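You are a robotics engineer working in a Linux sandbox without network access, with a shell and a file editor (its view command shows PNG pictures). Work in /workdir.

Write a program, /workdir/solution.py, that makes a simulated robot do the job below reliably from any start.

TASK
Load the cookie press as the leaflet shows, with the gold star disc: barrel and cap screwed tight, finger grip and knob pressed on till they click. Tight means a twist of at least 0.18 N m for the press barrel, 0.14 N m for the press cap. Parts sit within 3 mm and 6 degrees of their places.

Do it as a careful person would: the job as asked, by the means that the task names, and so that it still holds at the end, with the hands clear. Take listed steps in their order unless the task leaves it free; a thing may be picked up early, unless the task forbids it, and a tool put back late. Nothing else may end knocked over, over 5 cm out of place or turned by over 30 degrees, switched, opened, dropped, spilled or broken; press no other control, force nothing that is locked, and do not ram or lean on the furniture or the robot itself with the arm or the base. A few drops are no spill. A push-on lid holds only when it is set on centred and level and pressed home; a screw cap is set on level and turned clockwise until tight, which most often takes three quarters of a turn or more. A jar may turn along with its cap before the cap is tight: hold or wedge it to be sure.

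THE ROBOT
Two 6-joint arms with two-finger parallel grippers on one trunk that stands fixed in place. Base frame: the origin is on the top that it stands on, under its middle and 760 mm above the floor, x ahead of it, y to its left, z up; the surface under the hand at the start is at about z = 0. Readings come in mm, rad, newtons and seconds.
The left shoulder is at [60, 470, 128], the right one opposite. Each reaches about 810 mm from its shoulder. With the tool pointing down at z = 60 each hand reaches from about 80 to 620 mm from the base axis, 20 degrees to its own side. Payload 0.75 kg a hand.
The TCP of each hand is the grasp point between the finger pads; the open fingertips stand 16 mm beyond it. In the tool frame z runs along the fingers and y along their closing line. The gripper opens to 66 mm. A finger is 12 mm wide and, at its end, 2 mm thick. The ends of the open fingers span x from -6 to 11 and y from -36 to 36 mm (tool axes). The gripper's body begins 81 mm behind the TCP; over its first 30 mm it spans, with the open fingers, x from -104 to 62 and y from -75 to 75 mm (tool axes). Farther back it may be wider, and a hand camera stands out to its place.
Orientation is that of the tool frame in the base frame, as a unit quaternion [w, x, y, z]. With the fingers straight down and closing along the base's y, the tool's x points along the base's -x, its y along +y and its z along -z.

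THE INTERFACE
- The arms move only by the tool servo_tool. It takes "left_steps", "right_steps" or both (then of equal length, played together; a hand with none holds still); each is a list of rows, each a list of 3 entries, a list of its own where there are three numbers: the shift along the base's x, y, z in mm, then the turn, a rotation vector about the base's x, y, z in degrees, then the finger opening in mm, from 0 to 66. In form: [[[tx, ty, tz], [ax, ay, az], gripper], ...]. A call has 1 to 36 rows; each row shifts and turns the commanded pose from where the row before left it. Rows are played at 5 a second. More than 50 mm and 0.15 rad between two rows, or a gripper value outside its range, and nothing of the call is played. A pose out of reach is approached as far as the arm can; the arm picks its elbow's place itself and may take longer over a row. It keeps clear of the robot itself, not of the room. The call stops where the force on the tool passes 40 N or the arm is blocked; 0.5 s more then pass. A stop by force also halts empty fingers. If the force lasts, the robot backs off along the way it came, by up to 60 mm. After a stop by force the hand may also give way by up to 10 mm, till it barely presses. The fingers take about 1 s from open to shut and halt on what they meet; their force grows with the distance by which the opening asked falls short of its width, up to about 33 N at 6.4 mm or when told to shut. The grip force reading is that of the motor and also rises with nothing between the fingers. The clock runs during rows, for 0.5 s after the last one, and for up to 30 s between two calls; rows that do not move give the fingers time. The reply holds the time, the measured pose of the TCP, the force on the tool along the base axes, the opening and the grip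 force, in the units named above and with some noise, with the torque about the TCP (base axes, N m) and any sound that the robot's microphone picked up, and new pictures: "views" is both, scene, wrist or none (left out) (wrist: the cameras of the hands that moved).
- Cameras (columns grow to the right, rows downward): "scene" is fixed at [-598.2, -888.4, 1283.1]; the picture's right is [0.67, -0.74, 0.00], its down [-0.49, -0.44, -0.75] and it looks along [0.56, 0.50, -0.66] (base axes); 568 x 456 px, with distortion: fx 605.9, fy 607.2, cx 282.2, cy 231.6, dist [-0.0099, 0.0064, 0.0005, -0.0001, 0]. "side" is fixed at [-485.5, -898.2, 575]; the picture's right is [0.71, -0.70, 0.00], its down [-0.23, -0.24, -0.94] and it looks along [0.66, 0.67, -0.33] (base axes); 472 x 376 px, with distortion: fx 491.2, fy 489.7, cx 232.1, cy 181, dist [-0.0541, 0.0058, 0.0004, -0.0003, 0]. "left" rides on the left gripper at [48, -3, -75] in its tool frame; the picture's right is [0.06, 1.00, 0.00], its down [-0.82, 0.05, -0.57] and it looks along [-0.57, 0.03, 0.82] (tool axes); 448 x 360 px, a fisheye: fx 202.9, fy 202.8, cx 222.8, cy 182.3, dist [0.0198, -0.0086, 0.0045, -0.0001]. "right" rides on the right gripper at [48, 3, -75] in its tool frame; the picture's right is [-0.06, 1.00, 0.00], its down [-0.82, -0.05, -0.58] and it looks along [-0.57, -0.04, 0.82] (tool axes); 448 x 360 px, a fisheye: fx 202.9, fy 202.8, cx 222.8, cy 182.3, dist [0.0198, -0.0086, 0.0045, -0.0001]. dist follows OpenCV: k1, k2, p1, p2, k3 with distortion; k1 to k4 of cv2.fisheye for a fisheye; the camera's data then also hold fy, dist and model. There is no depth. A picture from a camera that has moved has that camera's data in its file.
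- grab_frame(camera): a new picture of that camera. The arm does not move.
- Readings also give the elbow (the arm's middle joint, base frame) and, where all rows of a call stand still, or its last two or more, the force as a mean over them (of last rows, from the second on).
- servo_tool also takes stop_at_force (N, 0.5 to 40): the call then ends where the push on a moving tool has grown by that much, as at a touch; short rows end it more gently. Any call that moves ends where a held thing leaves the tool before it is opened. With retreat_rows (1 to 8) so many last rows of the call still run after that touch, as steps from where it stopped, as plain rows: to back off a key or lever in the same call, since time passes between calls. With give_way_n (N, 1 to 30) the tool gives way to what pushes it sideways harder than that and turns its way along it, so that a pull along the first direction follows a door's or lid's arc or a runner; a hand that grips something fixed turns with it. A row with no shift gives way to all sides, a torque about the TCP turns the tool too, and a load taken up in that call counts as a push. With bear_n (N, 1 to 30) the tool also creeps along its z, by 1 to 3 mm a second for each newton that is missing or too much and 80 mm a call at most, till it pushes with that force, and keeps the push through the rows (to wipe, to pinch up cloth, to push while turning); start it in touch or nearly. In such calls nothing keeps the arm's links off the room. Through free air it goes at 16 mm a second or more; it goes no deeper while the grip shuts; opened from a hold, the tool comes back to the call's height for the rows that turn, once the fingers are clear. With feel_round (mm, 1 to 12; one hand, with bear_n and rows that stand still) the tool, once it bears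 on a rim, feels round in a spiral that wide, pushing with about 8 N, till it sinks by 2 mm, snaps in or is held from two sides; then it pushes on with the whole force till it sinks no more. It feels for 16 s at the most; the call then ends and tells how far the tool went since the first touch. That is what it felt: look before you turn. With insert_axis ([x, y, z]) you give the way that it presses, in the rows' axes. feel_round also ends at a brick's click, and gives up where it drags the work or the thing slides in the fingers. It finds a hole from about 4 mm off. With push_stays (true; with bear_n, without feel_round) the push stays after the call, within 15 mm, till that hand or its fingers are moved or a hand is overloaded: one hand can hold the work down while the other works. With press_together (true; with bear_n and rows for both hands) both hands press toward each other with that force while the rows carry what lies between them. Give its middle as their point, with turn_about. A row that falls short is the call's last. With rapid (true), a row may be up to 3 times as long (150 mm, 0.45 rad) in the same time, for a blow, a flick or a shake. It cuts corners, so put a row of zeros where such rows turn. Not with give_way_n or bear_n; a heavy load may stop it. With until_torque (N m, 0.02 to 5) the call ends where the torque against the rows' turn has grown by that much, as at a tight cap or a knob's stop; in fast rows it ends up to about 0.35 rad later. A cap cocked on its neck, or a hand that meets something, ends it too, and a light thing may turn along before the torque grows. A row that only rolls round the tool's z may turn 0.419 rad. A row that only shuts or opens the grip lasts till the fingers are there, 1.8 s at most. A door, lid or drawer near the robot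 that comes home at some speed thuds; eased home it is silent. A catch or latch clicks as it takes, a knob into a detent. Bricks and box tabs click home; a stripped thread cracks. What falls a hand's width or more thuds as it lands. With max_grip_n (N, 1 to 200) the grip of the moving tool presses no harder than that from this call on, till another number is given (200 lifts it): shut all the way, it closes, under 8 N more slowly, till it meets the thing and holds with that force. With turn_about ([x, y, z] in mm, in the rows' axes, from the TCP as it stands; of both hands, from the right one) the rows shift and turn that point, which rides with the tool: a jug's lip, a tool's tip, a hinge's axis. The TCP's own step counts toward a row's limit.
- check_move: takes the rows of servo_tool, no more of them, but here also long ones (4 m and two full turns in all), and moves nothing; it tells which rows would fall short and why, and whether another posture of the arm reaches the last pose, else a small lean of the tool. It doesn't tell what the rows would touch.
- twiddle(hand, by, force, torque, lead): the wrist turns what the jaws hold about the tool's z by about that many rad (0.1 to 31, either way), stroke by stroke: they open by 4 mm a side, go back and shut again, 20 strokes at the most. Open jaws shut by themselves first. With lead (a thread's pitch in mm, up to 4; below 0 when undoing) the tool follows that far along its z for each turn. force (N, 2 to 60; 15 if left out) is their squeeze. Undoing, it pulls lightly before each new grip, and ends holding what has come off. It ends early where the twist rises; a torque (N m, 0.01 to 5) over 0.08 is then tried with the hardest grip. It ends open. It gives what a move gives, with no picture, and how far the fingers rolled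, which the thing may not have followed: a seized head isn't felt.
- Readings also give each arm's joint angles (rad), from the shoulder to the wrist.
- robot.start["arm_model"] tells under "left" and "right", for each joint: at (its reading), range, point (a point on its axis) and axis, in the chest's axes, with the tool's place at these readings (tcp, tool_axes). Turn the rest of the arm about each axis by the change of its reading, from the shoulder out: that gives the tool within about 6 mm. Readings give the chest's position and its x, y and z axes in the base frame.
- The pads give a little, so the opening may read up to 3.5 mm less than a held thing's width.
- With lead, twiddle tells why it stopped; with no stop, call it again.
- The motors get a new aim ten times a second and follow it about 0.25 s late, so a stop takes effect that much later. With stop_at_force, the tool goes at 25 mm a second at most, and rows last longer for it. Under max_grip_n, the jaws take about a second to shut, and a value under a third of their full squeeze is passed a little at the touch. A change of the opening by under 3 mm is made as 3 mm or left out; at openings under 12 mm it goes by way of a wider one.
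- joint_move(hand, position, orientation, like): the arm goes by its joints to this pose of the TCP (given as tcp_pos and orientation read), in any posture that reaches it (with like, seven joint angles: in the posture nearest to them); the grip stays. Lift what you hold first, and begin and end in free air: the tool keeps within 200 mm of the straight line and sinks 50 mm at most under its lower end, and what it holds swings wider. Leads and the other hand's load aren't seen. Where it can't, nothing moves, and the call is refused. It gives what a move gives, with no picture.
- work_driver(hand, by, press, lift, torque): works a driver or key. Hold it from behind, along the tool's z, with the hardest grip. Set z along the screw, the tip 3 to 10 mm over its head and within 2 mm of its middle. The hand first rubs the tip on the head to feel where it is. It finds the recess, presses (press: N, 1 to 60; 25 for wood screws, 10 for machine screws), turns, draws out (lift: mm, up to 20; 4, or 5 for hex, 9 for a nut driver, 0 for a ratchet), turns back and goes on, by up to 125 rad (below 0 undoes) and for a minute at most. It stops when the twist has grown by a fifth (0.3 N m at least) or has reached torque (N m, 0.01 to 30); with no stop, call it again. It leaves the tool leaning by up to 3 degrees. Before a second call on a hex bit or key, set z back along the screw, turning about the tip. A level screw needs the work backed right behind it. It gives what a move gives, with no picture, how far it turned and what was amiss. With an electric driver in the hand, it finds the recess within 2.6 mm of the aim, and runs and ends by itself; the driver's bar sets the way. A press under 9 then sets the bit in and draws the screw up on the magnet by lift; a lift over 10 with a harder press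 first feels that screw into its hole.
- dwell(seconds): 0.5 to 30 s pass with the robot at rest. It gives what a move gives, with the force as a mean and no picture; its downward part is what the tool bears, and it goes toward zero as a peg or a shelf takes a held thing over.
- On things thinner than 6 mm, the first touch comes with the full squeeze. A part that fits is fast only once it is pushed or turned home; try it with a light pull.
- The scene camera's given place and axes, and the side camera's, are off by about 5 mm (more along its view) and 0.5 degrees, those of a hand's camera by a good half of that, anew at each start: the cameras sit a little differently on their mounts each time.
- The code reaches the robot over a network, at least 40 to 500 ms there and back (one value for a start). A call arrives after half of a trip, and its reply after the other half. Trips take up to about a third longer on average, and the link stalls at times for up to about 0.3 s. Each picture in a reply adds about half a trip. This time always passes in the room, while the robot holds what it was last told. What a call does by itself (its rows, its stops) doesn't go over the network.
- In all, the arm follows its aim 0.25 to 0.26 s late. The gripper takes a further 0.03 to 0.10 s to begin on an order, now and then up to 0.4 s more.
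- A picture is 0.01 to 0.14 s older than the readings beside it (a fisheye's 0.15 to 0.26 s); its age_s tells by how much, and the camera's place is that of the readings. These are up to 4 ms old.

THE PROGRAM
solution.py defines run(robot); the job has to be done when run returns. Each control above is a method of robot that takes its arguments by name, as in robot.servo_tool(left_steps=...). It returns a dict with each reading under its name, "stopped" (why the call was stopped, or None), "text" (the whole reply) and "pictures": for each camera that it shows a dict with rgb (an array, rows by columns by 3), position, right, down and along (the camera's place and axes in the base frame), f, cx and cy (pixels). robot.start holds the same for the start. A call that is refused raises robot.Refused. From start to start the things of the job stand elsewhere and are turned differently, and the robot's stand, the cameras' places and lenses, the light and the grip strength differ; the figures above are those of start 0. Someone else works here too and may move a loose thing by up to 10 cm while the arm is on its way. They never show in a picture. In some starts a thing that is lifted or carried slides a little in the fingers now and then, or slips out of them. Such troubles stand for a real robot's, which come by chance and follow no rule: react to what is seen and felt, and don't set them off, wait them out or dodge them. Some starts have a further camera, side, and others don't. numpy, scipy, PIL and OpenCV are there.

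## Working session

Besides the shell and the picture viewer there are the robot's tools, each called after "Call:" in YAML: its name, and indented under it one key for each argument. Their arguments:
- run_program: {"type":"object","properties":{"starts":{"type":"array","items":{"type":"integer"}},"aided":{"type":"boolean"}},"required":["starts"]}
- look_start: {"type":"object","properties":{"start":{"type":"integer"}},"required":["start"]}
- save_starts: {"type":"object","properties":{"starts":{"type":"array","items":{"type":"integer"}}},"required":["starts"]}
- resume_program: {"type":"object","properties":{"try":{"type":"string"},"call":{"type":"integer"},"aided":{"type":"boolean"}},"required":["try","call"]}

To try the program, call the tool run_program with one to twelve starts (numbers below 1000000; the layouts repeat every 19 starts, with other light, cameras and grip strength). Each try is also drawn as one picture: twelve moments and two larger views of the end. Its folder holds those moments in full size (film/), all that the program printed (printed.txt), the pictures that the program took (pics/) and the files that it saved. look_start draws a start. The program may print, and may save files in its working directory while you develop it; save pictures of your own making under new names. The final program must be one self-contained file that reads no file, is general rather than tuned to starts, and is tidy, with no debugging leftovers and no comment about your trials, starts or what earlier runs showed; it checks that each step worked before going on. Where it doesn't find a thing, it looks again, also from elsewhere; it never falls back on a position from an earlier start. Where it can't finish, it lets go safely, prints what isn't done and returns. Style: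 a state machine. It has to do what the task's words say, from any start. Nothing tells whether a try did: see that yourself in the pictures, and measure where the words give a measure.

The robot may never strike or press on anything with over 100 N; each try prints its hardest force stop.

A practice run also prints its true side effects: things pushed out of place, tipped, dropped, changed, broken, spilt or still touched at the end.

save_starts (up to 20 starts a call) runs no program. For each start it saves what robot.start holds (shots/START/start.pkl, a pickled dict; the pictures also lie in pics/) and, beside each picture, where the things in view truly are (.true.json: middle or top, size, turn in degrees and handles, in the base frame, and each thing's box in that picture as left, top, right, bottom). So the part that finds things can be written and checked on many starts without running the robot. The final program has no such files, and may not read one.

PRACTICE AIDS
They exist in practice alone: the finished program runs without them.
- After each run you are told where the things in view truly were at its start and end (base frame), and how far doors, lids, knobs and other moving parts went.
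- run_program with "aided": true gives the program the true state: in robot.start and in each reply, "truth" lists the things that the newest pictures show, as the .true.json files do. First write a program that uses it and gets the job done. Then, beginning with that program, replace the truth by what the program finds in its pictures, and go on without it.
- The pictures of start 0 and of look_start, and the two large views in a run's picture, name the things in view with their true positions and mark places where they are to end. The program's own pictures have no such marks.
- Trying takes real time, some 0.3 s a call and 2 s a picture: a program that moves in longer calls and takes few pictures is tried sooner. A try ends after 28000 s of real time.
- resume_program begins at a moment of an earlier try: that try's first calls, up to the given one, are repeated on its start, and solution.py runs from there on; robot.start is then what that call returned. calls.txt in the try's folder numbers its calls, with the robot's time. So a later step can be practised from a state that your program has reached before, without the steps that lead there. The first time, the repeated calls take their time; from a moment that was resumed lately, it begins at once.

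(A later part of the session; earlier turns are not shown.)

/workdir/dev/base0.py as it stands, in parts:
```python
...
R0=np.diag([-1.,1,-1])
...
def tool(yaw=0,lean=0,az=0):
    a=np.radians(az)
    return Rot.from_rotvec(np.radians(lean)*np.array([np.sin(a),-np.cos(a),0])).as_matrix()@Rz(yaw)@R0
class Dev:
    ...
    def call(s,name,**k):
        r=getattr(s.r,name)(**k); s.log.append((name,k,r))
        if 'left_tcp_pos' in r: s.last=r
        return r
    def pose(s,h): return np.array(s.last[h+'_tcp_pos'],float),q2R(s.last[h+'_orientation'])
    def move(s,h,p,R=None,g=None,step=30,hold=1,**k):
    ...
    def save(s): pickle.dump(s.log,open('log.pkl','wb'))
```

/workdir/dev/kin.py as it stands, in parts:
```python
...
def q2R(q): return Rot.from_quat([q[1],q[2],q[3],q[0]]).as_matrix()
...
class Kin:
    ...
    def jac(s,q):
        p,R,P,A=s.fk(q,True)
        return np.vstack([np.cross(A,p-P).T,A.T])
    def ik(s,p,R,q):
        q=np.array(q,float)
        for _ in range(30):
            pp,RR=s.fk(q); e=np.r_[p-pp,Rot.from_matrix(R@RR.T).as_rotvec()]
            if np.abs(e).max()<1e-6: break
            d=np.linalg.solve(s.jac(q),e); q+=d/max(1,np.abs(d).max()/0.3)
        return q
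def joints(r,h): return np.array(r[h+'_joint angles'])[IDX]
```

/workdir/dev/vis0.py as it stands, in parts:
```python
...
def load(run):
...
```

```bash
cd /workdir && cat dev/vis0.py && cat dev/t4.py && cat dev/e3.py && cat truth.py mont.py
```

```text
import numpy as np, cv2, pickle
from scipy.spatial.transform import Rotation as Rot
from scipy.ndimage import map_coordinates
def rv2R(v): return cv2.Rodrigues(np.asarray(v,float))[0]
def unit(v): return v/np.linalg.norm(v,axis=-1,keepdims=True)
class Pic:
    def __init__(s,d):
        s.d=d; s.rgb=d['rgb']; s.f=np.array([d['f'],d.get('fy',d['f'])]); s.c=np.array([d['cx'],d['cy']]); s.k=np.array(d['dist'])
        R=np.array([d['right'],d['down'],d['along']]).T; u,_,v=np.linalg.svd(R); s.R=u@v; s.p=np.array(d['position'],float)
        s.R0,s.p0=s.R.copy(),s.p.copy()
        im=s.rgb.astype('f4'); L=np.log(im+20)
        r,g,b=L[...,0],L[...,1],L[...,2]
        s.feat=np.dstack([(r+2*g+b)/4,1.5*(r-g),2.0*((g-b)-1.5*(r-g))])
        s.feat=cv2.GaussianBlur(s.feat,(0,0),0.6)
        s.lin=(im/255)**2.2
        yy,xx=np.mgrid[:im.shape[0],:im.shape[1]]
        s.ok=(np.hypot(xx-s.c[0],yy-s.c[1])<218)&(xx>2)&(yy>2)&(xx<im.shape[1]-3)&(yy<im.shape[0]-3)
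    def pc(s,X):
        r=np.hypot(X[...,0],X[...,1])+1e-9; t=np.arctan2(r,X[...,2]); t2=t*t; k=s.k
        td=t*(1+t2*(k[0]+t2*(k[1]+t2*(k[2]+t2*k[3]))))
        td=np.where(t>1.5,t,td)
        return X[...,:2]*(td/r)[...,None]*s.f+s.c
    def proj(s,X): return s.pc((np.asarray(X,float)-s.p)@s.R)
    def rays(s,uv):
        x=(np.asarray(uv,float)-s.c)/s.f; td=np.linalg.norm(x,axis=-1)+1e-12; t=td.copy(); k=s.k
        for _ in range(6):
            t2=t*t; t=td/(1+t2*(k[0]+t2*(k[1]+t2*(k[2]+t2*k[3]))))
        return np.concatenate([x*(np.sin(t)/td)[...,None],np.cos(t)[...,None]],-1)
    def samp(s,im,uv):
        sh=uv.shape[:-1]; m=uv.reshape(-1,sh[-1],2).astype('f4')
        return cv2.remap(im,m[...,0],m[...,1],cv2.INTER_LINEAR,borderMode=cv2.BORDER_REPLICATE).reshape(sh+im.shape[2:])
    def valid(s,uv):
        i=np.clip(np.round(uv).astype(int),0,[s.ok.shape[1]-1,s.ok.shape[0]-1]); return s.ok[i[...,1],i[...,0]]
class Lathe:
    """profile counter-clockwise in (r,z)"""
    def __init__(s,prof,crease=()):
        s.prof=np.array(prof,float); s.crease=crease
        P=s.prof; s.rmax=P[:,0].max(); s.h=P[:,1].max()
        s.grid=np.zeros((int(s.h*4)+3,int(s.rmax*4)+3),'u1'); cv2.fillPoly(s.grid,[np.round(P*4*8).astype('i4')],1,shift=3)
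        s.grid=cv2.erode(s.grid,np.ones((3,3),'u1'))
    def inside(s,X):
        r=np.clip((np.hypot(X[...,0],X[...,1])*4+.5).astype(int),0,s.grid.shape[1]-1); z=(X[...,2]*4+.5).astype(int)
        return (s.grid[np.clip(z,0,s.grid.shape[0]-1),r]>0)&(z>=0)
    def contour(s,c,step=3.):
        P=s.prof; n=len(P); D=np.roll(P,-1,0)-P; N=unit(np.c_[D[:,1],-D[:,0]]); out=[]
        rho=np.hypot(c[0],c[1]); pc=np.arctan2(c[1],c[0])
        for i in range(n):
            r,z=P[i]; n1,n2=N[i-1],N[i]
            if r>0 and n1[0]*n2[1]-n1[1]*n2[0]>1e-6:
                m=max(16,int(2*np.pi*r/step)); ph=pc+(np.arange(m)+.5)*2*np.pi/m
                a=rho*np.cos(ph-pc)-r; f1=n1[0]*a+n1[1]*(c[2]-z); f2=n2[0]*a+n2[1]*(c[2]-z)
                k=(f1*f2<0)|((f1>0)&(f2>0)&(i in s.crease)); ph=ph[k]; nb=n1+n2
                e=np.c_[np.cos(ph),np.sin(ph),0*ph]
                out.append(np.c_[e*r+[0,0,z],-e[:,1],e[:,0],0*ph,e*nb[0]+[0,0,nb[1]],0*ph+i,0*ph,(f1*f2>0)[k]])
            L=np.linalg.norm(D[i])
            if abs(N[i,0])>1e-6 and N[i,0]>0 and r+D[i,0]>0:
                co=(r-N[i,1]*(c[2]-z)/N[i,0])/rho
                if abs(co)<1:
                    m=max(1,int(L/step)); t=(np.arange(m)+.5)/m; Q=P[i]+t[:,None]*D[i]
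                    for sg in(-1,1):
                        ph=pc+sg*np.arccos(co); e=np.array([np.cos(ph),np.sin(ph),0])
                        T=e*D[i,0]/L+[0,0,D[i,1]/L]; nn=e*N[i,0]+[0,0,N[i,1]]
                        out.append(np.c_[Q[:,:1]*e+Q[:,1:]*[0,0,1],np.tile(np.r_[T,nn,i],(m,1)),t,0*t])
        return np.vstack(out)
class Prism:
    def __init__(s,poly,z0,z1):
        s.poly=np.array(poly,float); s.z0,s.z1=z0,z1; s.rmax=np.linalg.norm(s.poly,axis=1).max(); s.h=z1
        s.o=s.poly.min(0)-1; sz=((s.poly.max(0)-s.o)*2+4).astype(int)
        s.grid=np.zeros(sz[::-1],'u1'); cv2.fillPoly(s.grid,[np.round((s.poly-s.o)*16).astype('i4')],1,shift=3); s.grid=cv2.erode(s.grid,np.ones((3,3),'u1'))
    def inside(s,X):
        i=np.clip(((X[...,:2]-s.o)*2+.5).astype(int),0,np.array(s.grid.shape[::-1])-1)
        return (s.grid[i[...,1],i[...,0]]>0)&(X[...,2]>s.z0+.2)&(X[...,2]<s.z1-.2)
    def contour(s,c,step=3.):
        out=[]; P=s.poly
        for i in range(len(P)):
            d=P[(i+1)%len(P)]-P[i]; L=np.linalg.norm(d); m=max(1,int(L/step)); t=(np.arange(m)+.5)/m; Q=P[i]+t[:,None]*d; n=np.array([d[1],-d[0]])/L
            front=(c[:2]-Q[0])@n>0; top=front!=(c[2]>s.z1) or s.rmax>200
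            out.append(np.c_[Q,0*t+(s.z1 if top else s.z0),np.tile(np.r_[d/L,0,n,1 if top else -1,i],(m,1)),t,0*t+(front and s.rmax>200)])
        return np.vstack(out)
def rrect(a,b,r,n=4):
    P=[]
    for k,(sx,sy) in enumerate([(1,1),(-1,1),(-1,-1),(1,-1)]):
        for t in np.linspace(0,np.pi/2,n+1)+k*np.pi/2: P.append([sx*(a-r)+r*np.cos(t),sy*(b-r)+r*np.sin(t)])
    return P
def gripoutline(R=16.5,w=10,L=48):
    a=np.arcsin(w/R); h=[[R*np.cos(t),R*np.sin(t)] for t in np.linspace(a,np.pi-a,9)]+[[-L+w+w*np.cos(t),w*np.sin(t)] for t in np.linspace(np.pi/2,1.5*np.pi,7)]
    return h+[[-x,-y] for x,y in h]
SH={'cookie press foot':Lathe([(31,0),(34,0),(34,2),(29,13),(29,27),(26,27),(26,14),(20,14),(20,12),(26,12)],(4,5)),
 'star disc':Lathe([(0,0),(24.5,0),(24.5,2),(0,2)]),
 'dough log':Lathe([(0,0),(19,0),(21,2),(21,76),(19,78),(0,78)]),
 'press plunger':Lathe([(0,0),(22.5,0),(22.5,7),(4,7),(4,108),(0,108)]),
 'press barrel':Lathe([(23.5,0),(25,0),(25,115),(23.5,115)],(3,)),
 'press cap':Lathe([(0,0),(29,0),(29,13),(26,16),(10,17),(10,28),(5,28),(5,15),(0,15)]),
 'finger grip':Prism(gripoutline(),0,11),
 'plunger knob':Lathe([(0,0),(10,0),(10,11),(16,16),(18,22),(16,28),(10,31),(0,32)]),
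 'baking board':Prism(rrect(250,130,14),0,12)}
SH['clover disc']=SH['star disc']
def poses(truth):
    O={}
    for t in truth:
        if t['name'] in SH: O[t['name']]=[np.array([t['centre'][0],t['centre'][1],t['foot_top_z'][0]],float),rv2R([0,0,np.radians(t['yaw'])])]
    return O
def visible(pic,name,O,step=3.):
    p,R=O[name]; C=SH[name].contour((pic.p-p)@R,step*(3 if name=='baking board' else 1))
    X=C[:,:3]@R.T+p; uv=pic.proj(X); k=pic.valid(uv); C,X,uv=C[k],X[k],uv[k]
    d=unit(pic.p-X); hid=np.zeros(len(X),bool)
    for n,(q,Q) in O.items():
        if n=='baking board': continue
        sh=SH[n]; Xl=(X-q)@Q+(C[:,6:9]*0.3 if n==name else 0); dl=d@Q; cen=np.array([0,0,sh.h/2]); rad=np.hypot(sh.rmax,sh.h/2)
        t0=((cen-Xl)*dl).sum(1); near=np.linalg.norm(Xl+dl*t0[:,None]-cen,axis=1)<rad
        if near.any():
            t=np.maximum(t0[near,None]+np.arange(-rad,rad,1.),1.)
            hid[near]|=sh.inside(Xl[near,None]+dl[near,None]*t[...,None]).any(1)
    C,X,uv=C[~hid],X[~hid],uv[~hid]
    T=unit(pic.proj(X+0.1*C[:,3:6]@R.T)-uv); N=np.c_[T[:,1],-T[:,0]]
    N*=np.sign(((pic.proj(X+0.1*C[:,6:9]@R.T)-uv)*N).sum(1))[:,None]
    return C,X,uv,N
def profile(pic,uv,N,offs,im=None):
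    im=pic.feat if im is None else im
    T=np.c_[-N[:,1],N[:,0]]; base=uv[:,None]+N[:,None]*offs[None,:,None]
    return sum(pic.samp(im,base+T[:,None]*t) for t in(-1.2,0,1.2))/3
def energy(pic,uv,N,rng):
    offs=np.arange(-rng-1,rng+1.01,.5); F=profile(pic,uv,N,offs)
    return offs[2:-2],np.linalg.norm(F[:,4:]-F[:,:-4],axis=-1)
def measure(pic,uv,N,rng):
    offs,E=energy(pic,uv,N,rng+.5)
    pk=(E[:,1:-1]>=E[:,:-2])&(E[:,1:-1]>E[:,2:])
    S=np.where(pk,E[:,1:-1]*np.exp(-.5*(offs[1:-1]/(rng*.8))**2),0); j=S.argmax(1)+1; i=np.arange(len(uv))
    a,b,c=E[i,j-1],E[i,j],E[i,j+1]; o=offs[j]+.25*(a-c)/np.minimum(a-2*b+c,-1e-9)
    good=(S.max(1)>0)&(b>0.05)
    return np.where(good,o,0),np.where(good,b,0)
def fingermask(pic):
    g=cv2.GaussianBlur(pic.rgb.max(2).astype('f4'),(0,0),1)
    m=(g<75).astype('u1'); m[:135]=0
    n,l=cv2.connectedComponents(m); keep=np.unique(np.r_[l[300,60:110],l[300,340:390]]); keep=keep[keep>0]
    m=cv2.dilate(np.isin(l,keep).astype('u1'),np.ones((7,7),'u1')); pic.ok&=m==0; pic.ok[250:,:110]=0; pic.ok[250:,340:]=0
def overlay(pic,O,s=2,names=None):
    im=cv2.resize(pic.rgb[...,::-1],None,fx=s,fy=s,interpolation=cv2.INTER_CUBIC)
    for n in names or O:
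        C,X,uv,N=visible(pic,n,O,2.)
        for u in uv: cv2.circle(im,tuple(np.round(((u+.5)*s-.5)*16).astype(int)),10,(0,255,0),-1,cv2.LINE_AA,4)
    return im
def coarse(pic,O):
    G=[cv2.GaussianBlur(pic.feat,(0,0),2.)]; gx=cv2.Sobel(G[0],-1,1,0)/8; gy=cv2.Sobel(G[0],-1,0,1)/8
    for rng,st,tr in[(6,1.0,0),(1.5,.5,6)]:
        D=[visible(pic,n,O,6.) for n in O]; X=np.vstack([d[1] for d in D]); N=np.vstack([d[3] for d in D])
        best=(-1,)
        a=np.arange(-rng,rng+.01,st)
        for dz in ([-12,0] if not tr else [-6,-3,0,3,6]):
          for dx,dy in ([(0,0)] if not tr else [(x,y) for x in(-4,0,4) for y in(-4,0,4)]):
            p=pic.p+[dx,dy,dz]; Xc=(X-p)@pic.R
            for rz in a[::2]:
                W=np.radians([[x,y,rz] for x in a for y in a]); Rs=Rot.from_rotvec(W).as_matrix()
                uv=pic.pc(np.einsum('nj,kji->kni',Xc,Rs))
                e=np.linalg.norm(pic.samp(gx,uv)*N[:,:1]+pic.samp(gy,uv)*N[:,1:],axis=-1)
                sc=(np.tanh(e/.05)*pic.valid(uv)).sum(1); k=sc.argmax()
                if sc[k]>best[0]: best=(sc[k],p,pic.R@Rs[k])
        pic.p,pic.R=best[1],best[2]
def planes(pic,uv,N,o):
    u=uv+N*o[:,None]; T=np.c_[-N[:,1],N[:,0]]
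    return unit(np.cross(pic.rays(u+T),pic.rays(u)))
def refine(pic,O,rngs=(5,4,3,2,2,1.5)):
    for rng in rngs:
        A=[];b=[];W=[]
        for n in O:
            C,X,uv,N=visible(pic,n,O)
            if len(X)<5: continue
            o,e=measure(pic,uv,N,rng); m=planes(pic,uv,N,o); Xc=(X-pic.p)@pic.R; d=np.linalg.norm(Xc,axis=1)
            A.append(np.c_[-m,np.cross(m,Xc)]/d[:,None]*203); b.append((m*Xc).sum(1)/d*203); W.append(np.tanh(e/.2))
        A=np.vstack(A);b=np.concatenate(b);W=np.concatenate(W); x=np.zeros(6)
        for it in range(8):
            r=b+A@x; w=W/(1+(r/(rng*.3))**2)
            H=A.T@(A*w[:,None])+np.diag([.02]*3+[100]*3); x=-np.linalg.solve(H,A.T@(b*w))
        pic.p=pic.p+pic.R@x[:3]; pic.R=pic.R@rv2R(x[3:])
    return np.sqrt((w*r*r).sum()/w.sum()),(np.abs(r)<1)[W>0].sum()/len(r)
def load(run):
    L=pickle.load(open(f'runs/{run}/log.pkl','rb')); out=[]; last=L[0][2]; truth={t['name']:t for t in last['truth']}
    for n,k,r in L[1:]:
        if 'left_tcp_pos' in r: last=r
        for t in r.get('truth',[]): truth[t['name']]=t
        if n=='grab_frame':
            pic=Pic(r['pictures'][k['camera']]); pic.h=k['camera']; pic.read=last; pic.truth=list(truth.values()); fingermask(pic); out.append(pic)
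    return L[0][2],out
import sys; sys.path.insert(0,'dev')
from kin import *; from scipy.optimize import least_squares
import copy
np.set_printoptions(suppress=True,linewidth=200)
D=pickle.load(open('dev/poses1.pkl','rb')); st=pickle.load(open('shots/0/start.pkl','rb'))
def gravity(K,q):
    p,R,P,A=K.fk(q,True)
    pts=[((P[1]+P[2])/2,0.8,1),((P[2]+P[4])/2,0.75,2),(p-R[:,2]*130-R[:,0]*10,0.8,5)]
    t=np.zeros(6)
    for c,m,l in pts:
        for j in range(l+1): t[j]+=A[j]@np.cross((c-P[j])/1000,[0,0,-9.81*m])
    return t
for h in('left','right'):
    K=Kin(st,h); S=[d for d in D if d[1]==h]; Q=[]
    for key,_,p,R,p0,R0,H,rd in S:
        pt,Rt=np.array(rd[h+'_tcp_pos']),q2R(rd[h+'_orientation']); q=K.ik(pt,Rt,joints(rd,h)); Q.append((q,Rt.T@(p0-pt),Rt.T@R0,gravity(K,q)))
    mp=np.mean([q[1] for q in Q],0); mR=Q[0][2]
    def pred(x,i):
        q,_,_,g=Q[i]; pt,Rt,P,A=K.fk(q+x[:6]+x[12:18]*g+x[26:32]*(q-Q[0][0]),True); pt=pt+x[24]*(P[2]-P[1])/306+x[25]*(P[4]-P[2])/300
        B=Rot.from_rotvec(x[21:24]).as_matrix(); pt=B@(pt-P[0])+P[0]+x[18:21]; Rt=B@Rt
        return pt+Rt@(mp+x[6:9]),Rt@Rot.from_rotvec(x[9:12]).as_matrix()@mR
    def err(x,i):
        p,R=pred(x,i); return np.r_[S[i][3].T@(p-S[i][2]),Rot.from_matrix(S[i][3].T@R).as_rotvec()]
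    W=[np.linalg.cholesky(np.linalg.inv(np.linalg.inv(s[6])+np.diag([.3**2]*3+[.001**2]*3))).T for s in S]
    for nm,sag,bp,br,ln,gn in [('none',0,0,0,0,0),('sag',1,0,0,0,0),('basepos',0,1,0,0,0),('basetilt',0,0,1,0,0),('len',0,0,0,1,0),('gain',0,0,0,0,1),('sag+basepos',1,1,0,0,0),('all',1,1,1,1,1)]:
        sig=np.r_[[.04]*6,3,3,5,.006,.006,.006,[sag*.01]*6,[bp*4]*3,[br*.01]*3,[ln*3]*2,[gn*.01]*6]; k=sig>0
        def full(y): x=np.zeros(32); x[k]=y*sig[k]; return x
        r=least_squares(lambda y:np.r_[np.concatenate([W[i]@err(full(y),i) for i in range(len(S))]),y],np.zeros(k.sum()),loss='soft_l1')
        x=full(r.x); E=np.array([err(x,i) for i in range(len(S))]); print(h,nm,'cost %.0f'%r.cost,np.degrees(x[:6]).round(1),x[6:9].round(1),'sag',(x[12:18]*1000).round(1),'bp',x[18:21].round(1),np.degrees(x[21:24]).round(2),x[24:26].round(1),x[26:].round(3),'rms',E[:,:3].std(0).round(2),np.degrees(E[:,3:].std(0)).round(2))
def run(robot):
    np.set_printoptions(suppress=True,linewidth=200)
    d=Dev(robot)
    try:
        T={t['name']:np.array(t['centre']) for t in robot.start['truth']}
        f=T['cookie press foot']
        p=d.cmd['left'][0].copy(); p[2]=380
        d.move('left',p,tool())
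        d.move('right',[300,-300,224],tool())
        d.move('left',[220,250,380],tool())
        def shot(h,p,R,g=None):
            d.move(h,p,R,g,step=20,hold=3); d.call('grab_frame',camera=h)
        shot('left',[220,130,260],tool())
        shot('left',[220,100,200],tool(),40)
        shot('left',[220,100,200],tool(),20)
        shot('left',[220,100,200],tool(),0)
        shot('left',[220,100,200],tool(),66)
        def around(h,n,z,views):
            c=T[n]
            d.move(h,[d.cmd[h][0][0],d.cmd[h][0][1],200]); d.move(h,[c[0],c[1],200],tool(views[0][0],views[0][1],views[0][2]))
            for yaw,lean,az,dx,dy,dz in views: shot(h,[c[0]+dx,c[1]+dy,z+dz],tool(yaw,lean,az))
        around('left','cookie press foot',62,[(0,0,0,0,0,0),(0,0,0,30,0,0),(0,25,0,0,0,5),(-70,0,0,0,0,0),(-70,30,-70,0,0,0)])
        around('left','star disc',50,[(0,0,0,0,0,0),(-70,35,-70,-15,40,0)])
        around('left','press barrel',155,[(0,0,0,0,0,0),(0,0,0,40,0,0),(-70,0,0,0,0,0)])
        around('left','dough log',130,[(0,0,0,0,0,0),(-70,0,0,0,0,0)])
        around('left','finger grip',55,[(0,0,0,0,0,0),(0,0,0,30,0,0)])
        d.move('left',[317,4,200]); d.move('left',[200,250,250],tool())
        shot('right',[250,-100,250],tool())
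        shot('right',[250,-60,200],tool(60))
        around('right','press cap',65,[(0,0,0,0,0,0),(70,0,0,0,0,0),(70,35,70,0,-10,0)])
        around('right','plunger knob',70,[(0,0,0,0,0,0),(70,30,70,0,0,0),(70,45,70,-15,-45,0)])
        around('right','press plunger',145,[(0,0,0,0,0,0),(70,30,70,0,0,0),(0,35,0,-60,0,-30)])
        d.move('right',[250,-200,220],tool())
    finally:
        d.save()
import json,glob
def truth(s):
    T={}
    for f in glob.glob(f'shots/{s}/pics/*.true.json'):
        for t in json.load(open(f))['things']:
            T.setdefault(t['name'],t)
    return T
import sys,cv2,numpy as np
def mont(ims,cols,out,s=1.0):
    h=max(i.shape[0] for i in ims); w=max(i.shape[1] for i in ims)
    ims=[cv2.copyMakeBorder(i,0,h-i.shape[0],0,w-i.shape[1],cv2.BORDER_CONSTANT) for i in ims]
    while len(ims)%cols: ims.append(np.zeros_like(ims[0]))
    m=np.vstack([np.hstack(ims[i:i+cols]) for i in range(0,len(ims),cols)])
    if s!=1: m=cv2.resize(m,None,fx=s,fy=s,interpolation=cv2.INTER_CUBIC if s>1 else cv2.INTER_AREA)
    cv2.imwrite(out,m)
if __name__=='__main__':
    out,cols,s=sys.argv[1],int(sys.argv[2]),float(sys.argv[3])
    ims=[]
    for f in sys.argv[4:]:
        i=cv2.imread(f); cv2.putText(i,f.split('/')[-1][:-4],(2,12),0,0.45,(0,255,0),1); ims.append(i)
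    mont(ims,cols,out,s)
```

View /workdir/start0/pics/000_scene.png

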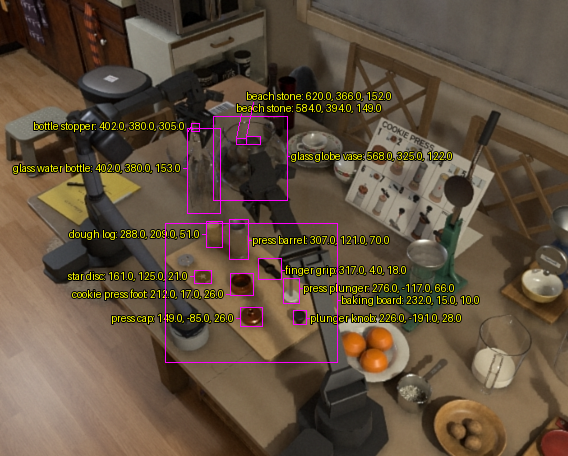

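```bash
cd /workdir && ls runs/004_start0 runs/004_start0/pics | head -80; ls v; cat dev/t5.py; python -c "
import pickle
s=pickle.load(open('shots/0/start.pkl','rb'))
print(s.keys()); print(s['arm_model']); print(s['text'])
"
```

```text
runs/004_start0:
calls.txt
film
film.png
log.pkl
pics
printed.txt
solution.py

runs/004_start0/pics:
000_left.json
000_left.png
000_right.json
000_right.png
000_scene.json
000_scene.png
000_side.json
000_side.png
006_left.json
006_left.png
009_left.json
009_left.png
011_left.json
011_left.png
013_left.json
013_left.png
016_left.json
016_left.png
021_left.json
021_left.png
023_left.json
023_left.png
025_left.json
025_left.png
028_left.json
028_left.png
030_left.json
030_left.png
035_left.json
035_left.png
038_left.json
038_left.png
043_left.json
043_left.png
045_left.json
045_left.png
047_left.json
047_left.png
053_left.json
053_left.png
055_left.json
055_left.png
060_left.json
060_left.png
062_left.json
062_left.png
068_right.json
068_right.png
070_right.json
070_right.png
075_right.json
075_right.png
078_right.json
078_right.png
080_right.json
080_right.png
085_right.json
085_right.png
088_right.json
088_right.png
090_right.json
090_right.png
095_right.json
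095_right.png
097_right.json
097_right.png
100_right.json
100_right.png
a.png
b.png
c.png
import sys; sys.path.insert(0,'dev'); sys.path.insert(0,'.')
from vis0 import *; from kin import q2R; from scipy.optimize import least_squares
np.set_printoptions(suppress=True,linewidth=200)
st,P=load('004_start0')
dm={'left':([0,3.95,4.1],[-.2,.19,0]),'right':([3.3,.8,-2.9],[-.08,-.12,0])}
for p in P:
    Rt=q2R(p.read[p.h+'_orientation']); p.p=Rt.T@(p.p0-p.read[p.h+'_tcp_pos']); p.R=Rt.T@p.R0; p.w=p.read[p.h+'_gripper_width']
for h in dm:
    S=[p for p in P if p.h==h]; mp=np.mean([p.p for p in S],0); mR=Rot.from_matrix([p.R for p in S]).mean().as_matrix()
    for p in S: p.p=mp+dm[h][0]; p.R=rv2R(np.radians(dm[h][1]))@mR
def px(u): return (np.array(u)+.5)/2.2-.5+[0,120]
def tri(obs):
    def f(X): return np.concatenate([P[i].proj(X*[1,s,1]+[0,s*P[i].w/2,0])-px(u) for i,s,u in obs])
    r=least_squares(f,np.array([0,2,-10.])); return r.x.round(1),np.abs(r.fun).max().round(1)
V=np.array([[22,18,-30],[11,0.5,16],[-6,0,15],[-14,2,-55.]])
def model(V,p,s):
    out=[]
    for j,(a,b) in enumerate([(.35,.95),(.2,.8),(.05,.85)]):
        t=np.linspace(a,b,[14,5,24][j])[:,None]; X=(V[j]*(1-t)+V[j+1]*t)*[1,s,1]+[0,s*p.w/2,0]; out.append(np.c_[X,np.tile(unit(V[j+1]-V[j])*[1,s,1],(len(t),1))])
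    return np.vstack(out)
V=np.array([[12,26,-30],[9.5,0,15.2],[-2,.3,16.4],[-25,6.5,-50.]])
u=px((75,137)); d=P[4].R@P[4].rays(u); V[0]=(P[4].p+d*(-30-P[4].p[2])/d[2])*[1,-1,1]-[0,33,0]
print(V); V0=V.copy(); S=[p for p in P if p.w>10]; dd=np.zeros(6)
for p in S: p.pp=p.p.copy()
for rng in (4,3,2,2,1.5):
    M=[]
    for p in S:
        for s in(-1,1):
            C=model(V,p,s); uv=p.proj(C[:,:3]); T=unit(p.proj(C[:,:3]+.1*C[:,3:])-uv); N=np.c_[T[:,1],-T[:,0]]; o,e=measure(p,uv,N,rng); M.append((p,s,planes(p,uv,N,o),np.tanh(e/.4)*(1 if p.w>60 else 4)))
    def f(x):
        r=[]
        for p,s,m,w in M:
            d=x[12:15] if p.h=='left' else x[15:]
            Xc=(model(x[:12].reshape(4,3),p,s)[:,:3]-p.pp-d)@p.R; r.append(w*203*(unit(Xc)*m).sum(1))
        return np.concatenate(r+[(x[:12]-V0.ravel())*np.array([.1,.1,9,.3,.3,.3,.3,.3,.3,.1,.1,9]),x[12:]*4])
    r=least_squares(f,np.r_[V.ravel(),dd],loss='soft_l1',f_scale=.4); V=r.x[:12].reshape(4,3); dd=r.x[12:]
    for p in S: p.p=p.pp+(dd[:3] if p.h=='left' else dd[3:])
print(V.round(2),dd.round(2),np.median(np.abs(r.fun)))

from mont import mont
ims=[]
for i in (4,1,2,24):
    p=P[i]; im=cv2.resize((255*(p.rgb[...,::-1]/255.)**.55).astype('u1'),None,fx=2,fy=2,interpolation=cv2.INTER_CUBIC)
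    for s in(-1,1):
        for u in p.proj(model(V,p,s)[:,:3]): cv2.circle(im,tuple(np.round(((u+.5)*2-.5)*16).astype(int)),16,(0,255,0),-1,cv2.LINE_AA,4)
    ims.append(im[240:640])
mont(ims,2,'v/a.png')
dict_keys(['stopped', 'text', 'time', 'left_tcp_pos', 'left_orientation', 'left_ft_force', 'left_wrist_torque', 'left_gripper_width', 'left_gripper_force', 'left_joint angles', 'left_elbow', 'right_tcp_pos', 'right_orientation', 'right_ft_force', 'right_wrist_torque', 'right_gripper_width', 'right_gripper_force', 'right_joint angles', 'right_elbow', 'chest position', 'chest axes', 'pictures', 'arm_model'])
{'left': {'at': [0.22585, -0.00785, 0.0, 1.48196, -0.00262, 1.68599, 0.22794], 'range': [[-3.05433, 3.05433], [-1.81514, 1.22173], [0.0, 0.0], [0.03491, 3.10669], [-3.05433, 3.05433], [-1.8326, 2.19911], [-3.05433, 3.05433]], 'point': [[60.0, 470.0, -48.0], [60.0, 470.0, 0.0], [60.0, 470.0, 0.0], [115.7, 457.2, 300.5], [309.7, 412.6, 319.8], [406.8, 390.3, 329.5], [404.9, 391.0, 224.7]], 'axis': [[0.0, 0.0, -1.0], [0.2239, 0.9746, 0.0], [0.0, 0.0, 0.0], [0.2239, 0.9746, 0.0], [-0.9701, 0.2229, -0.0966], [0.2237, 0.9747, 0.0026], [0.0174, -0.0067, 0.9998]], 'slides': [False, False, False, False, False, False, False], 'tcp': [403.4, 391.7, 129.8], 'tool_axes': [[-0.9999, -0.0032, 0.0165], [-0.0031, 1.0, 0.0067], [-0.0166, 0.0067, -0.9998]]}, 'right': {'at': [1.10724, 0.65206, 0.0, 0.60057, 0.00332, 1.90695, 1.1013], 'range': [[-3.05433, 3.05433], [-1.81514, 1.22173], [0.0, 0.0], [0.03491, 3.10669], [-3.05433, 3.05433], [-1.8326, 2.19911], [-3.05433, 3.05433]], 'point': [[60.0, -470.0, -48.0], [60.0, -470.0, 0.0], [60.0, -470.0, 0.0], [162.6, -264.8, 202.3], [247.5, -94.9, 264.9], [289.9, -9.9, 296.2], [288.8, -11.5, 191.4]], 'axis': [[0.0, 0.0, 1.0], [-0.8945, 0.4471,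 0.0], [0.0, 0.0, 0.0], [-0.8945, 0.4471, 0.0], [0.4246, 0.8496, 0.3128], [-0.895, 0.4462, 0.0031], [-0.0108, -0.0147, -0.9998]], 'slides': [False, False, False, False, False, False, False], 'tcp': [287.9, -12.9, 96.4], 'tool_axes': [[-0.9999, -0.0062, 0.0101], [-0.0063, 0.9999, -0.0146], [-0.01, -0.0147, -0.9998]]}}
time: 0.0
left_tcp_pos: [403.1, 391.8, 257.8]
left_orientation: [-0.008, -0.002, 1.0, 0.003]
left_ft_force: [0.0, -0.1, 0.1]
left_wrist_torque: [-0.05, -0.02, -0.02]
left_gripper_width: 65.9
left_gripper_force: 0.1
left_joint angles: [0.225, -0.009, 0.0, 1.482, -0.003, 1.686, 0.229]
left_elbow: [116.1, 457.0, 427.8]
right_tcp_pos: [287.9, -12.5, 224.2]
right_orientation: [-0.005, -0.003, 1.0, -0.007]
right_ft_force: [0.4, 1.2, 1.0]
right_wrist_torque: [-0.07, 0.03, -0.02]
right_gripper_width: 65.9
right_gripper_force: 0.1
right_joint angles: [1.107, 0.653, 0.0, 0.6, 0.003, 1.908, 1.101]
right_elbow: [163.1, -265.0, 330.0]
chest position: [0.0, -0.0, 128.2]
chest axes: [[1.0, 0.0004, 0.0], [-0.0004, 1.0, 0.0], [0.0, 0.0, 1.0]]
```

```bash
cd /workdir && P=runs/004_start0/pics && python mont.py v/a.png 4 1 $P/006_left.png $P/021_left.png $P/025_left.png $P/030_left.png $P/035_left.png $P/043_left.png $P/053_left.png $P/060_left.png $P/068_right.png $P/075_right.png $P/088_right.png $P/097_right.png
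```

```text
(no output)
```

View /workdir/v/a.png

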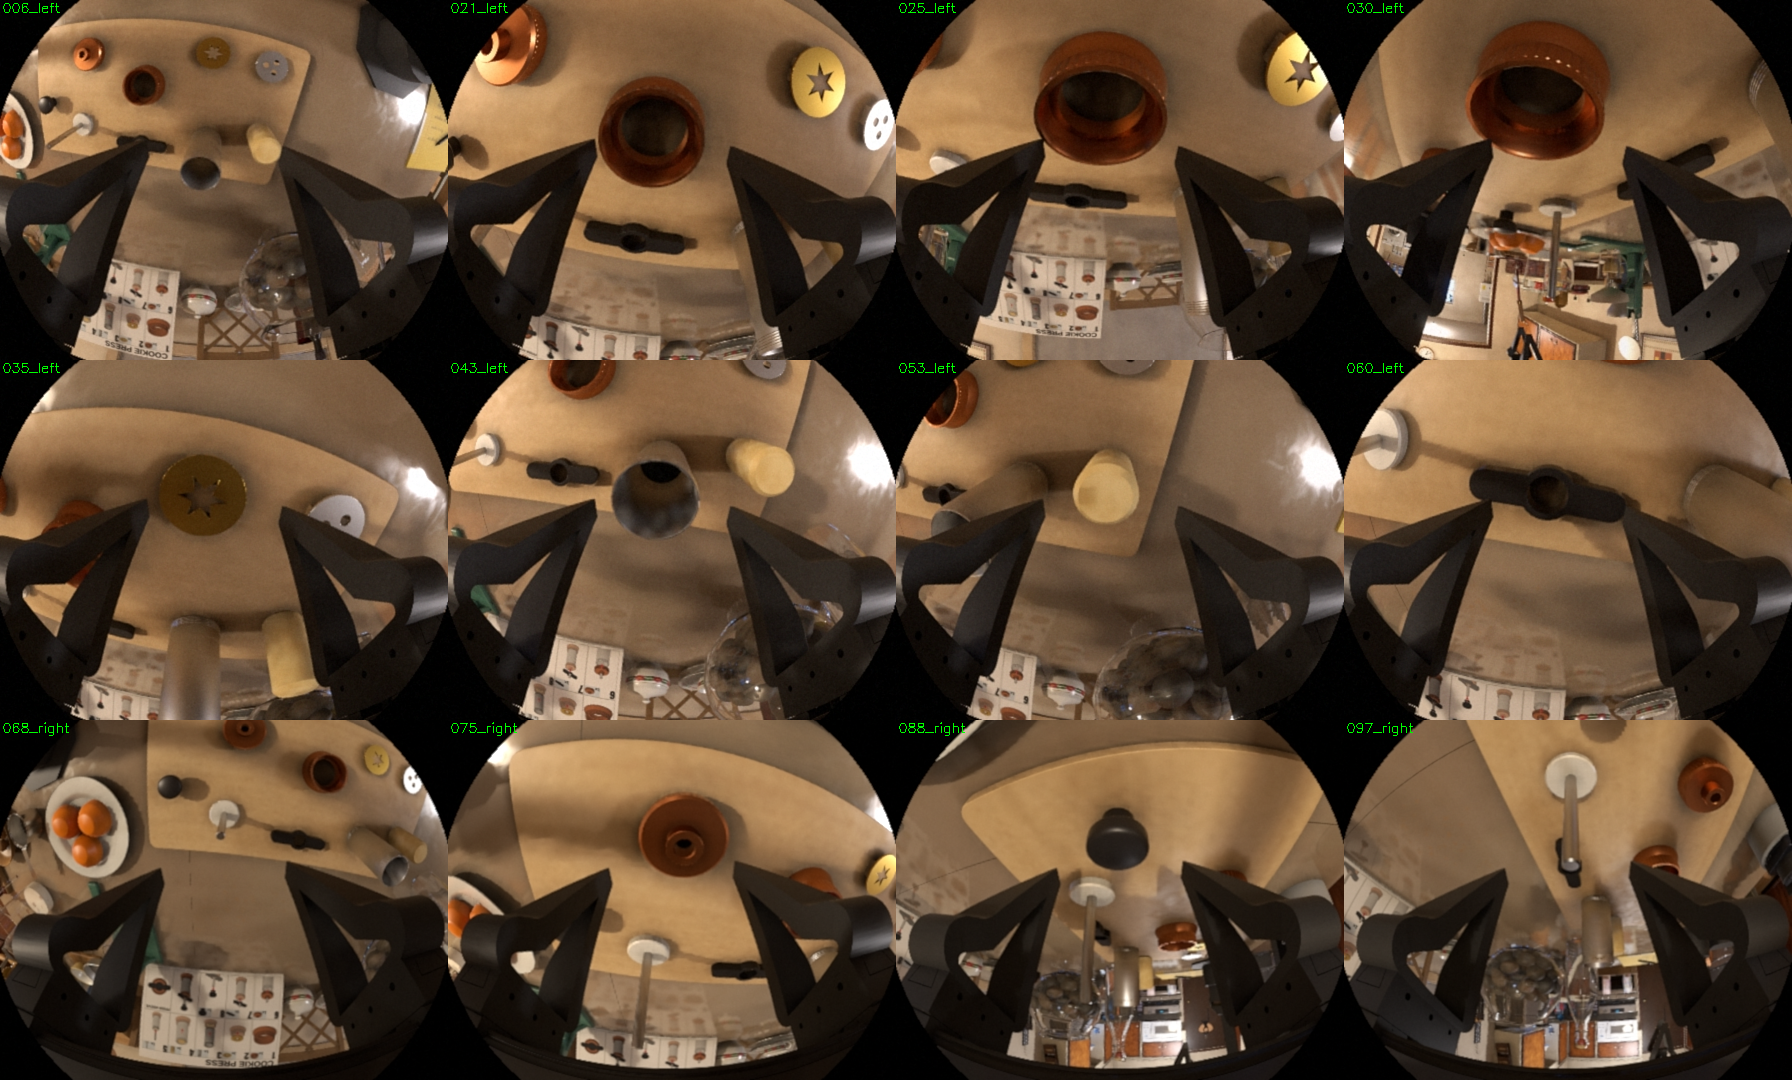

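```bash
cd /workdir && cat > dev/t6.py <<'E'
import sys; sys.path.insert(0,'dev')
from kin import *
np.set_printoptions(suppress=True,linewidth=200,precision=2)
for run in('003_start0','004_start0'):
  L=pickle.load(open(f'runs/{run}/log.pkl','rb')); st=L[0][2]
  for h in('left','right'):
    K=Kin(st,h); p=np.array(st[h+'_tcp_pos'],float); R=q2R(st[h+'_orientation']); E=[];T=[];D=[];QS=[]
    for n,k,r in L[1:]:
        if h+'_steps' not in k: continue
        for row in k[h+'_steps']: p=p+row[0]; R=Rot.from_rotvec(row[1],degrees=True).as_matrix()@R
        q=K.ik(np.array(r[h+'_tcp_pos']),q2R(r[h+'_orientation']),joints(r,h)); qc=K.ik(p,R,q)
        J=K.jac(q); J[:3]/=1000; E.append(q-qc); T.append(J.T@np.r_[r[h+'_ft_force'],r[h+'_wrist_torque']]); D.append(q-joints(r,h))
    if len(E)<5: continue
    E,T,D=map(np.array,(E,T,D)); print(run,h,len(E),'joint-vs-tcp',1000*np.median(D,0),1000*1.48*np.median(np.abs(D-np.median(D,0)),0))
    for j in range(6):
        k=np.abs(E[:,j]-np.median(E[:,j]))<.04
        a=np.polyfit(E[k,j],T[k,j],1); print('  j',j,'kp %.1f off %.2f res %.2f  tau range %.2f %.2f'%(a[0],a[1],np.std(T[k,j]-np.polyval(a,E[k,j])),T[k,j].min(),T[k,j].max()))
r=L[6][2]; print(L[5][2]['text']); pc=r['pictures']['left']; print({k:v for k,v in pc.items() if k!='rgb'}); print({k:v for k,v in L[5][2].items() if k not in('text','truth')})
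E
python dev/t6.py
```

```text
003_start0 left 38 joint-vs-tcp [ 0.07 -0.12  0.3   0.16 -0.12 -0.15] [0.88 0.93 1.11 1.07 1.48 0.99]
  j 0 kp 24.7 off -0.14 res 0.20  tau range -0.52 0.37
  j 1 kp 65.6 off -0.37 res 0.39  tau range -1.23 1.55
  j 2 kp 75.5 off 0.04 res 0.64  tau range -1.48 1.78
  j 3 kp 13.5 off 0.16 res 0.10  tau range -0.30 0.21
  j 4 kp 55.7 off -0.41 res 0.40  tau range -0.99 1.35
  j 5 kp 1.2 off -0.01 res 0.02  tau range -0.05 0.05
004_start0 left 33 joint-vs-tcp [ 0.12  0.12  0.31  0.33 -0.47  0.36] [0.58 1.   1.07 0.97 1.29 0.8 ]
  j 0 kp 8.2 off -0.01 res 0.24  tau range -0.40 0.84
  j 1 kp 26.2 off 0.12 res 0.75  tau range -1.16 1.70
  j 2 kp 78.6 off -0.27 res 1.27  tau range -2.45 2.88
  j 3 kp -1.2 off -0.02 res 0.11  tau range -0.22 0.21
  j 4 kp -40.3 off 0.22 res 0.96  tau range -1.53 2.27
  j 5 kp 0.0 off -0.00 res 0.02  tau range -0.05 0.04
004_start0 right 19 joint-vs-tcp [ 0.43 -0.37  0.24  0.41 -0.06  0.44] [0.82 0.92 1.39 0.78 1.07 1.74]
  j 0 kp -0.0 off -0.00 res 0.21  tau range -0.51 0.34
  j 1 kp 22.3 off 0.56 res 0.36  tau range -0.52 1.13
  j 2 kp 66.1 off 0.28 res 1.08  tau range -1.72 1.96
  j 3 kp -0.8 off 0.03 res 0.13  tau range -0.21 0.31
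  j 4 kp -16.1 off 0.44 res 0.68  tau range -1.29 1.34
  j 5 kp -0.1 off -0.01 res 0.02  tau range -0.04 0.04
takenTraceback (most recent call last):
  File "/workdir/dev/t6.py", line 18, in <module>
    r=L[6][2]; print(L[5][2]['text']); pc=r['pictures']['left']; print({k:v for k,v in pc.items() if k!='rgb'}); print({k:v for k,v in L[5][2].items() if k not in('text','truth')})
                                          ~~~~~~~~~~~~~^^^^^^^^
KeyError: 'left'
```

```bash
cd /workdir && cat > dev/e4.py <<'E'
def run(robot):
    np.set_printoptions(suppress=True,linewidth=200)
    d=Dev(robot)
    try:
        T={t['name']:np.array(t['centre']) for t in robot.start['truth']}
        f=T['cookie press foot']; s=np.array([f[0]+5,f[1]+110,0.])
        p=d.cmd['left'][0].copy(); p[2]=380
        d.move('left',p,tool())
        d.move('right',[250,-300,224],tool())
        d.move('left',[220,250,380],tool(),0)
        def rel(t=(0,0,0),a=(0,0,0),n=1,hold=2,tag='',**k):
            r=d.call('servo_tool',left_steps=[[list(t),list(a),0]]*n+[[[0,0,0],[0,0,0],0]]*hold,**k)
            pm,Rm=d.pose('left'); print(tag,t,a,n,pm,Rot.from_matrix(Rm@R0.T).as_rotvec(degrees=True).round(1),r['left_ft_force'],r['left_wrist_torque'],r['time'],r['stopped'])
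            return r
        d.move('left',s+[0,0,200],tool()); d.move('left',s+[0,0,55],tool(),step=15)
        for i in range(30):
            r=rel((0,0,-1.5),n=2)
            if abs(r['left_ft_force'][2])>26 or r['stopped']: break
        for t in [(0,5,0),(0,5,0),(0,-10,0),(0,-10,0),(0,10,0),(5,0,0),(-10,0,0),(5,0,0)]: rel(t)
        rel(a=(0,0,5)); rel(a=(0,0,-5))
        for j in range(i//2+1): rel((0,0,3),n=2)
        rel((0,0,-2),n=20,stop_at_force=4,tag='stop')
        rel(tag='still')
        rel(hold=15,bear_n=20,push_stays=True,tag='bear'); print(d.last['text'])
        rel(tag='still'); rel((0,0,2),n=2); rel((0,0,2),n=2); rel((0,0,4),n=2)
        rel(hold=15,bear_n=20,tag='bear'); rel(tag='still')
        rel((0,0,20),n=5)
    finally:
        d.save()
E
cat dev/base0.py dev/e4.py > solution.py
```

```text
(no output)
```

Call:
run_program:
  starts: [0]
  aided: true

```text
start 0: the program ran to its end; ended at 82 s after 51 calls; force stops 0; side effects: none; picture: runs/005_start0/film.png
truly, at the start (base frame, mm): cookie press foot middle [212.0, 17.0, 26.0], turned -97.0 degrees; star disc middle [161.0, 125.0, 21.0], turned -97.0 degrees; dough log middle [288.0, 209.0, 51.0], turned -97.0 degrees; press plunger middle [276.0, -117.0, 66.0], turned -97.0 degrees; press barrel middle [307.0, 121.0, 70.0], turned -97.0 degrees; press cap middle [149.0, -85.0, 26.0], turned -97.0 degrees; finger grip middle [317.0, 4.0, 18.0], turned -97.0 degrees; plunger knob middle [226.0, -191.0, 28.0], turned -97.0 degrees; wire bail middle [402.0, 380.0, 299.0], turned to 0.0 degrees (shut 0.0, open 115.0); bottle stopper middle [402.0, 380.0, 305.0], turned 15.0 degrees; glass water bottle middle [402.0, 380.0, 153.0], turned 15.0 degrees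; beach stone middle [584.0, 394.0, 149.0], turned -57.0 degrees; baking board middle [232.0, 15.0, 10.0], turned -97.0 degrees; glass globe vase middle [568.0, 325.0, 122.0], turned -5.0 degrees; beach stone middle [620.0, 366.0, 152.0], turned -174.0 degrees; pine cone middle [498.0, 519.0, 40.0], turned -5.0 degrees
truly, at the end (base frame, mm): cookie press foot middle [212.0, 17.0, 26.0], turned -97.0 degrees; star disc middle [161.0, 124.0, 21.0], turned -97.0 degrees; dough log middle [288.0, 209.0, 51.0], turned -97.0 degrees; press plunger middle [276.0, -117.0, 66.0], turned -97.0 degrees; press barrel middle [306.0, 118.0, 70.0], turned -96.0 degrees; press cap middle [149.0, -86.0, 26.0], turned -97.0 degrees; finger grip middle [317.0, 3.0, 18.0], turned -97.0 degrees; plunger knob middle [226.0, -192.0, 28.0], turned -97.0 degrees; clover disc middle [173.0, 214.0, 21.0], turned -97.0 degrees; baking board middle [232.0, 14.0, 10.0], turned -97.0 degrees; orange half middle [260.0, -350.0, 28.0], turned -5.0 degrees; orange half middle [317.0, -390.0, 28.0], turned -5.0 degrees; fruit plate middle [276.0, -386.0, 11.0], turned -5.0 degrees; orange half middle [253.0, -419.0, 28.0], turned -5.0 degrees; glass water bottle middle [402.0, 380.0, 153.0], turned 15.0 degrees; cup of rice middle [271.0, -557.0, 26.0], turned -5.0 degrees
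truly, parts that move: wire bail turns from 0 (shut) to 115 (open) degrees: 0 at the start, 0 to 0 on the way, 0 at the end
one
 (0, 0, 3) (0, 0, 0) 2 [215.1 133.7  38.3] [ 1.8 -0.3  0.1] [0.2, 0.2, -4.2] [-0.12, -0.08, -0.02] 58.1 None
 (0, 0, 3) (0, 0, 0) 2 [215.1 133.8  44. ] [ 1.8 -0.3  0.1] [0.3, 1.0, -3.1] [-0.1, -0.09, -0.06] 59.5 None
 (0, 0, 3) (0, 0, 0) 2 [215.1 132.7  50.5] [ 1.7 -0.3  0. ] [0.8, 0.1, -3.8] [-0.11, -0.11, -0.01] 60.9 None
stop (0, 0, -2) (0, 0, 0) 20 [217.6 127.7  32.2] [ 0.2 -1.1  0.1] [0.5, -0.4, 1.9] [-0.14, -0.23, 0.04] 65.0 stopped in row 18 (left hand): the force on the tool changed by as much as was asked; the commanded pose now lies on the row's line, as far along as the tool got
still (0, 0, 0) (0, 0, 0) 1 [217.  129.4  32.6] [ 0.7 -0.8 -0.3] [-1.0, 1.9, 3.3] [-0.03, -0.6, -0.08] 66.2 None
bear (0, 0, 0) (0, 0, 0) 1 [227.4 119.8  29.4] [-2.3 -2.8  1.1] [0.9, 2.6, 21.8] [-0.04, -1.9, 0.39] 70.0 None
time: 70.0
left_tcp_pos: [227.4, 119.8, 29.4]
left_orientation: [0.024, -0.01, 0.999, -0.02]
left_ft_force: [0.9, 2.6, 21.8]
left_mean force: [0.26, 1.7, 18.18]
left_still pressing with: 20
left_wrist_torque: [-0.04, -1.9, 0.39]
left_gripper_width: 0.0
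left_gripper_force: 23.3
left_joint angles: [1.138, 0.255, 0.0, 1.937, -0.035, 0.895, 1.178]
left_elbow: [116.0, 349.0, 402.9]
right_tcp_pos: [248.3, -299.7, 230.2]
right_orientation: [0.0, -0.001, 1.0, 0.004]
right_ft_force: [1.2, 2.3, 1.1]
right_mean force: [0.97, 0.91, 1.02]
right_wrist_torque: [-0.12, 0.06, 0.03]
right_gripper_width: 65.9
right_gripper_force: 0.0
right_joint angles: [0.731, -0.349, 0.0, 1.922, 0.005, 1.566, 0.728]
right_elbow: [25.1, -500.9, 430.0]
left joints allow a turn about the tool's z of: [4.189, -1.92]
chest position: [0.0, -0.0, 128.2]
chest axes: [[1.0, 0.0, 0.0002], [0.0, 1.0, 0.0001], [-0.0002, -0.0001, 1.0]]
still (0, 0, 0) (0, 0, 0) 1 [227.4 119.8  29.4] [-2.3 -2.8  1.1] [0.8, 1.8, 22.6] [-0.04, -1.89, 0.36] 71.2 None
 (0, 0, 2) (0, 0, 0) 2 [227.3 120.9  29.6] [-1.8 -2.6  1.1] [0.1, 2.0, 20.3] [-0.33, -2.11, 0.35] 72.6 None
 (0, 0, 2) (0, 0, 0) 2 [225.7 123.6  29.8] [-1.1 -2.3  1.1] [1.0, 1.1, 13.6] [-0.21, -1.7, 0.17] 74.0 None
 (0, 0, 4) (0, 0, 0) 2 [222.3 127.1  31.1] [-0.1 -1.7  0.6] [-1.4, 1.8, 9.2] [-0.19, -1.32, 0.07] 75.4 None
bear (0, 0, 0) (0, 0, 0) 1 [227.5 120.   29.4] [-2.2 -2.8  1.1] [0.9, 2.5, 22.3] [-0.07, -1.98, 0.36] 79.2 None
still (0, 0, 0) (0, 0, 0) 1 [227.5 120.1  29.4] [-2.2 -2.8  1.1] [0.6, 1.9, 20.8] [-0.06, -1.9, 0.39] 80.4 None
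 (0, 0, 20) (0, 0, 0) 5 [216.9 129.9 101.9] [ 1.9 -0.1  0. ] [-0.1, -0.5, -3.3] [-0.08, -0.09, -0.01] 82.4 None
```

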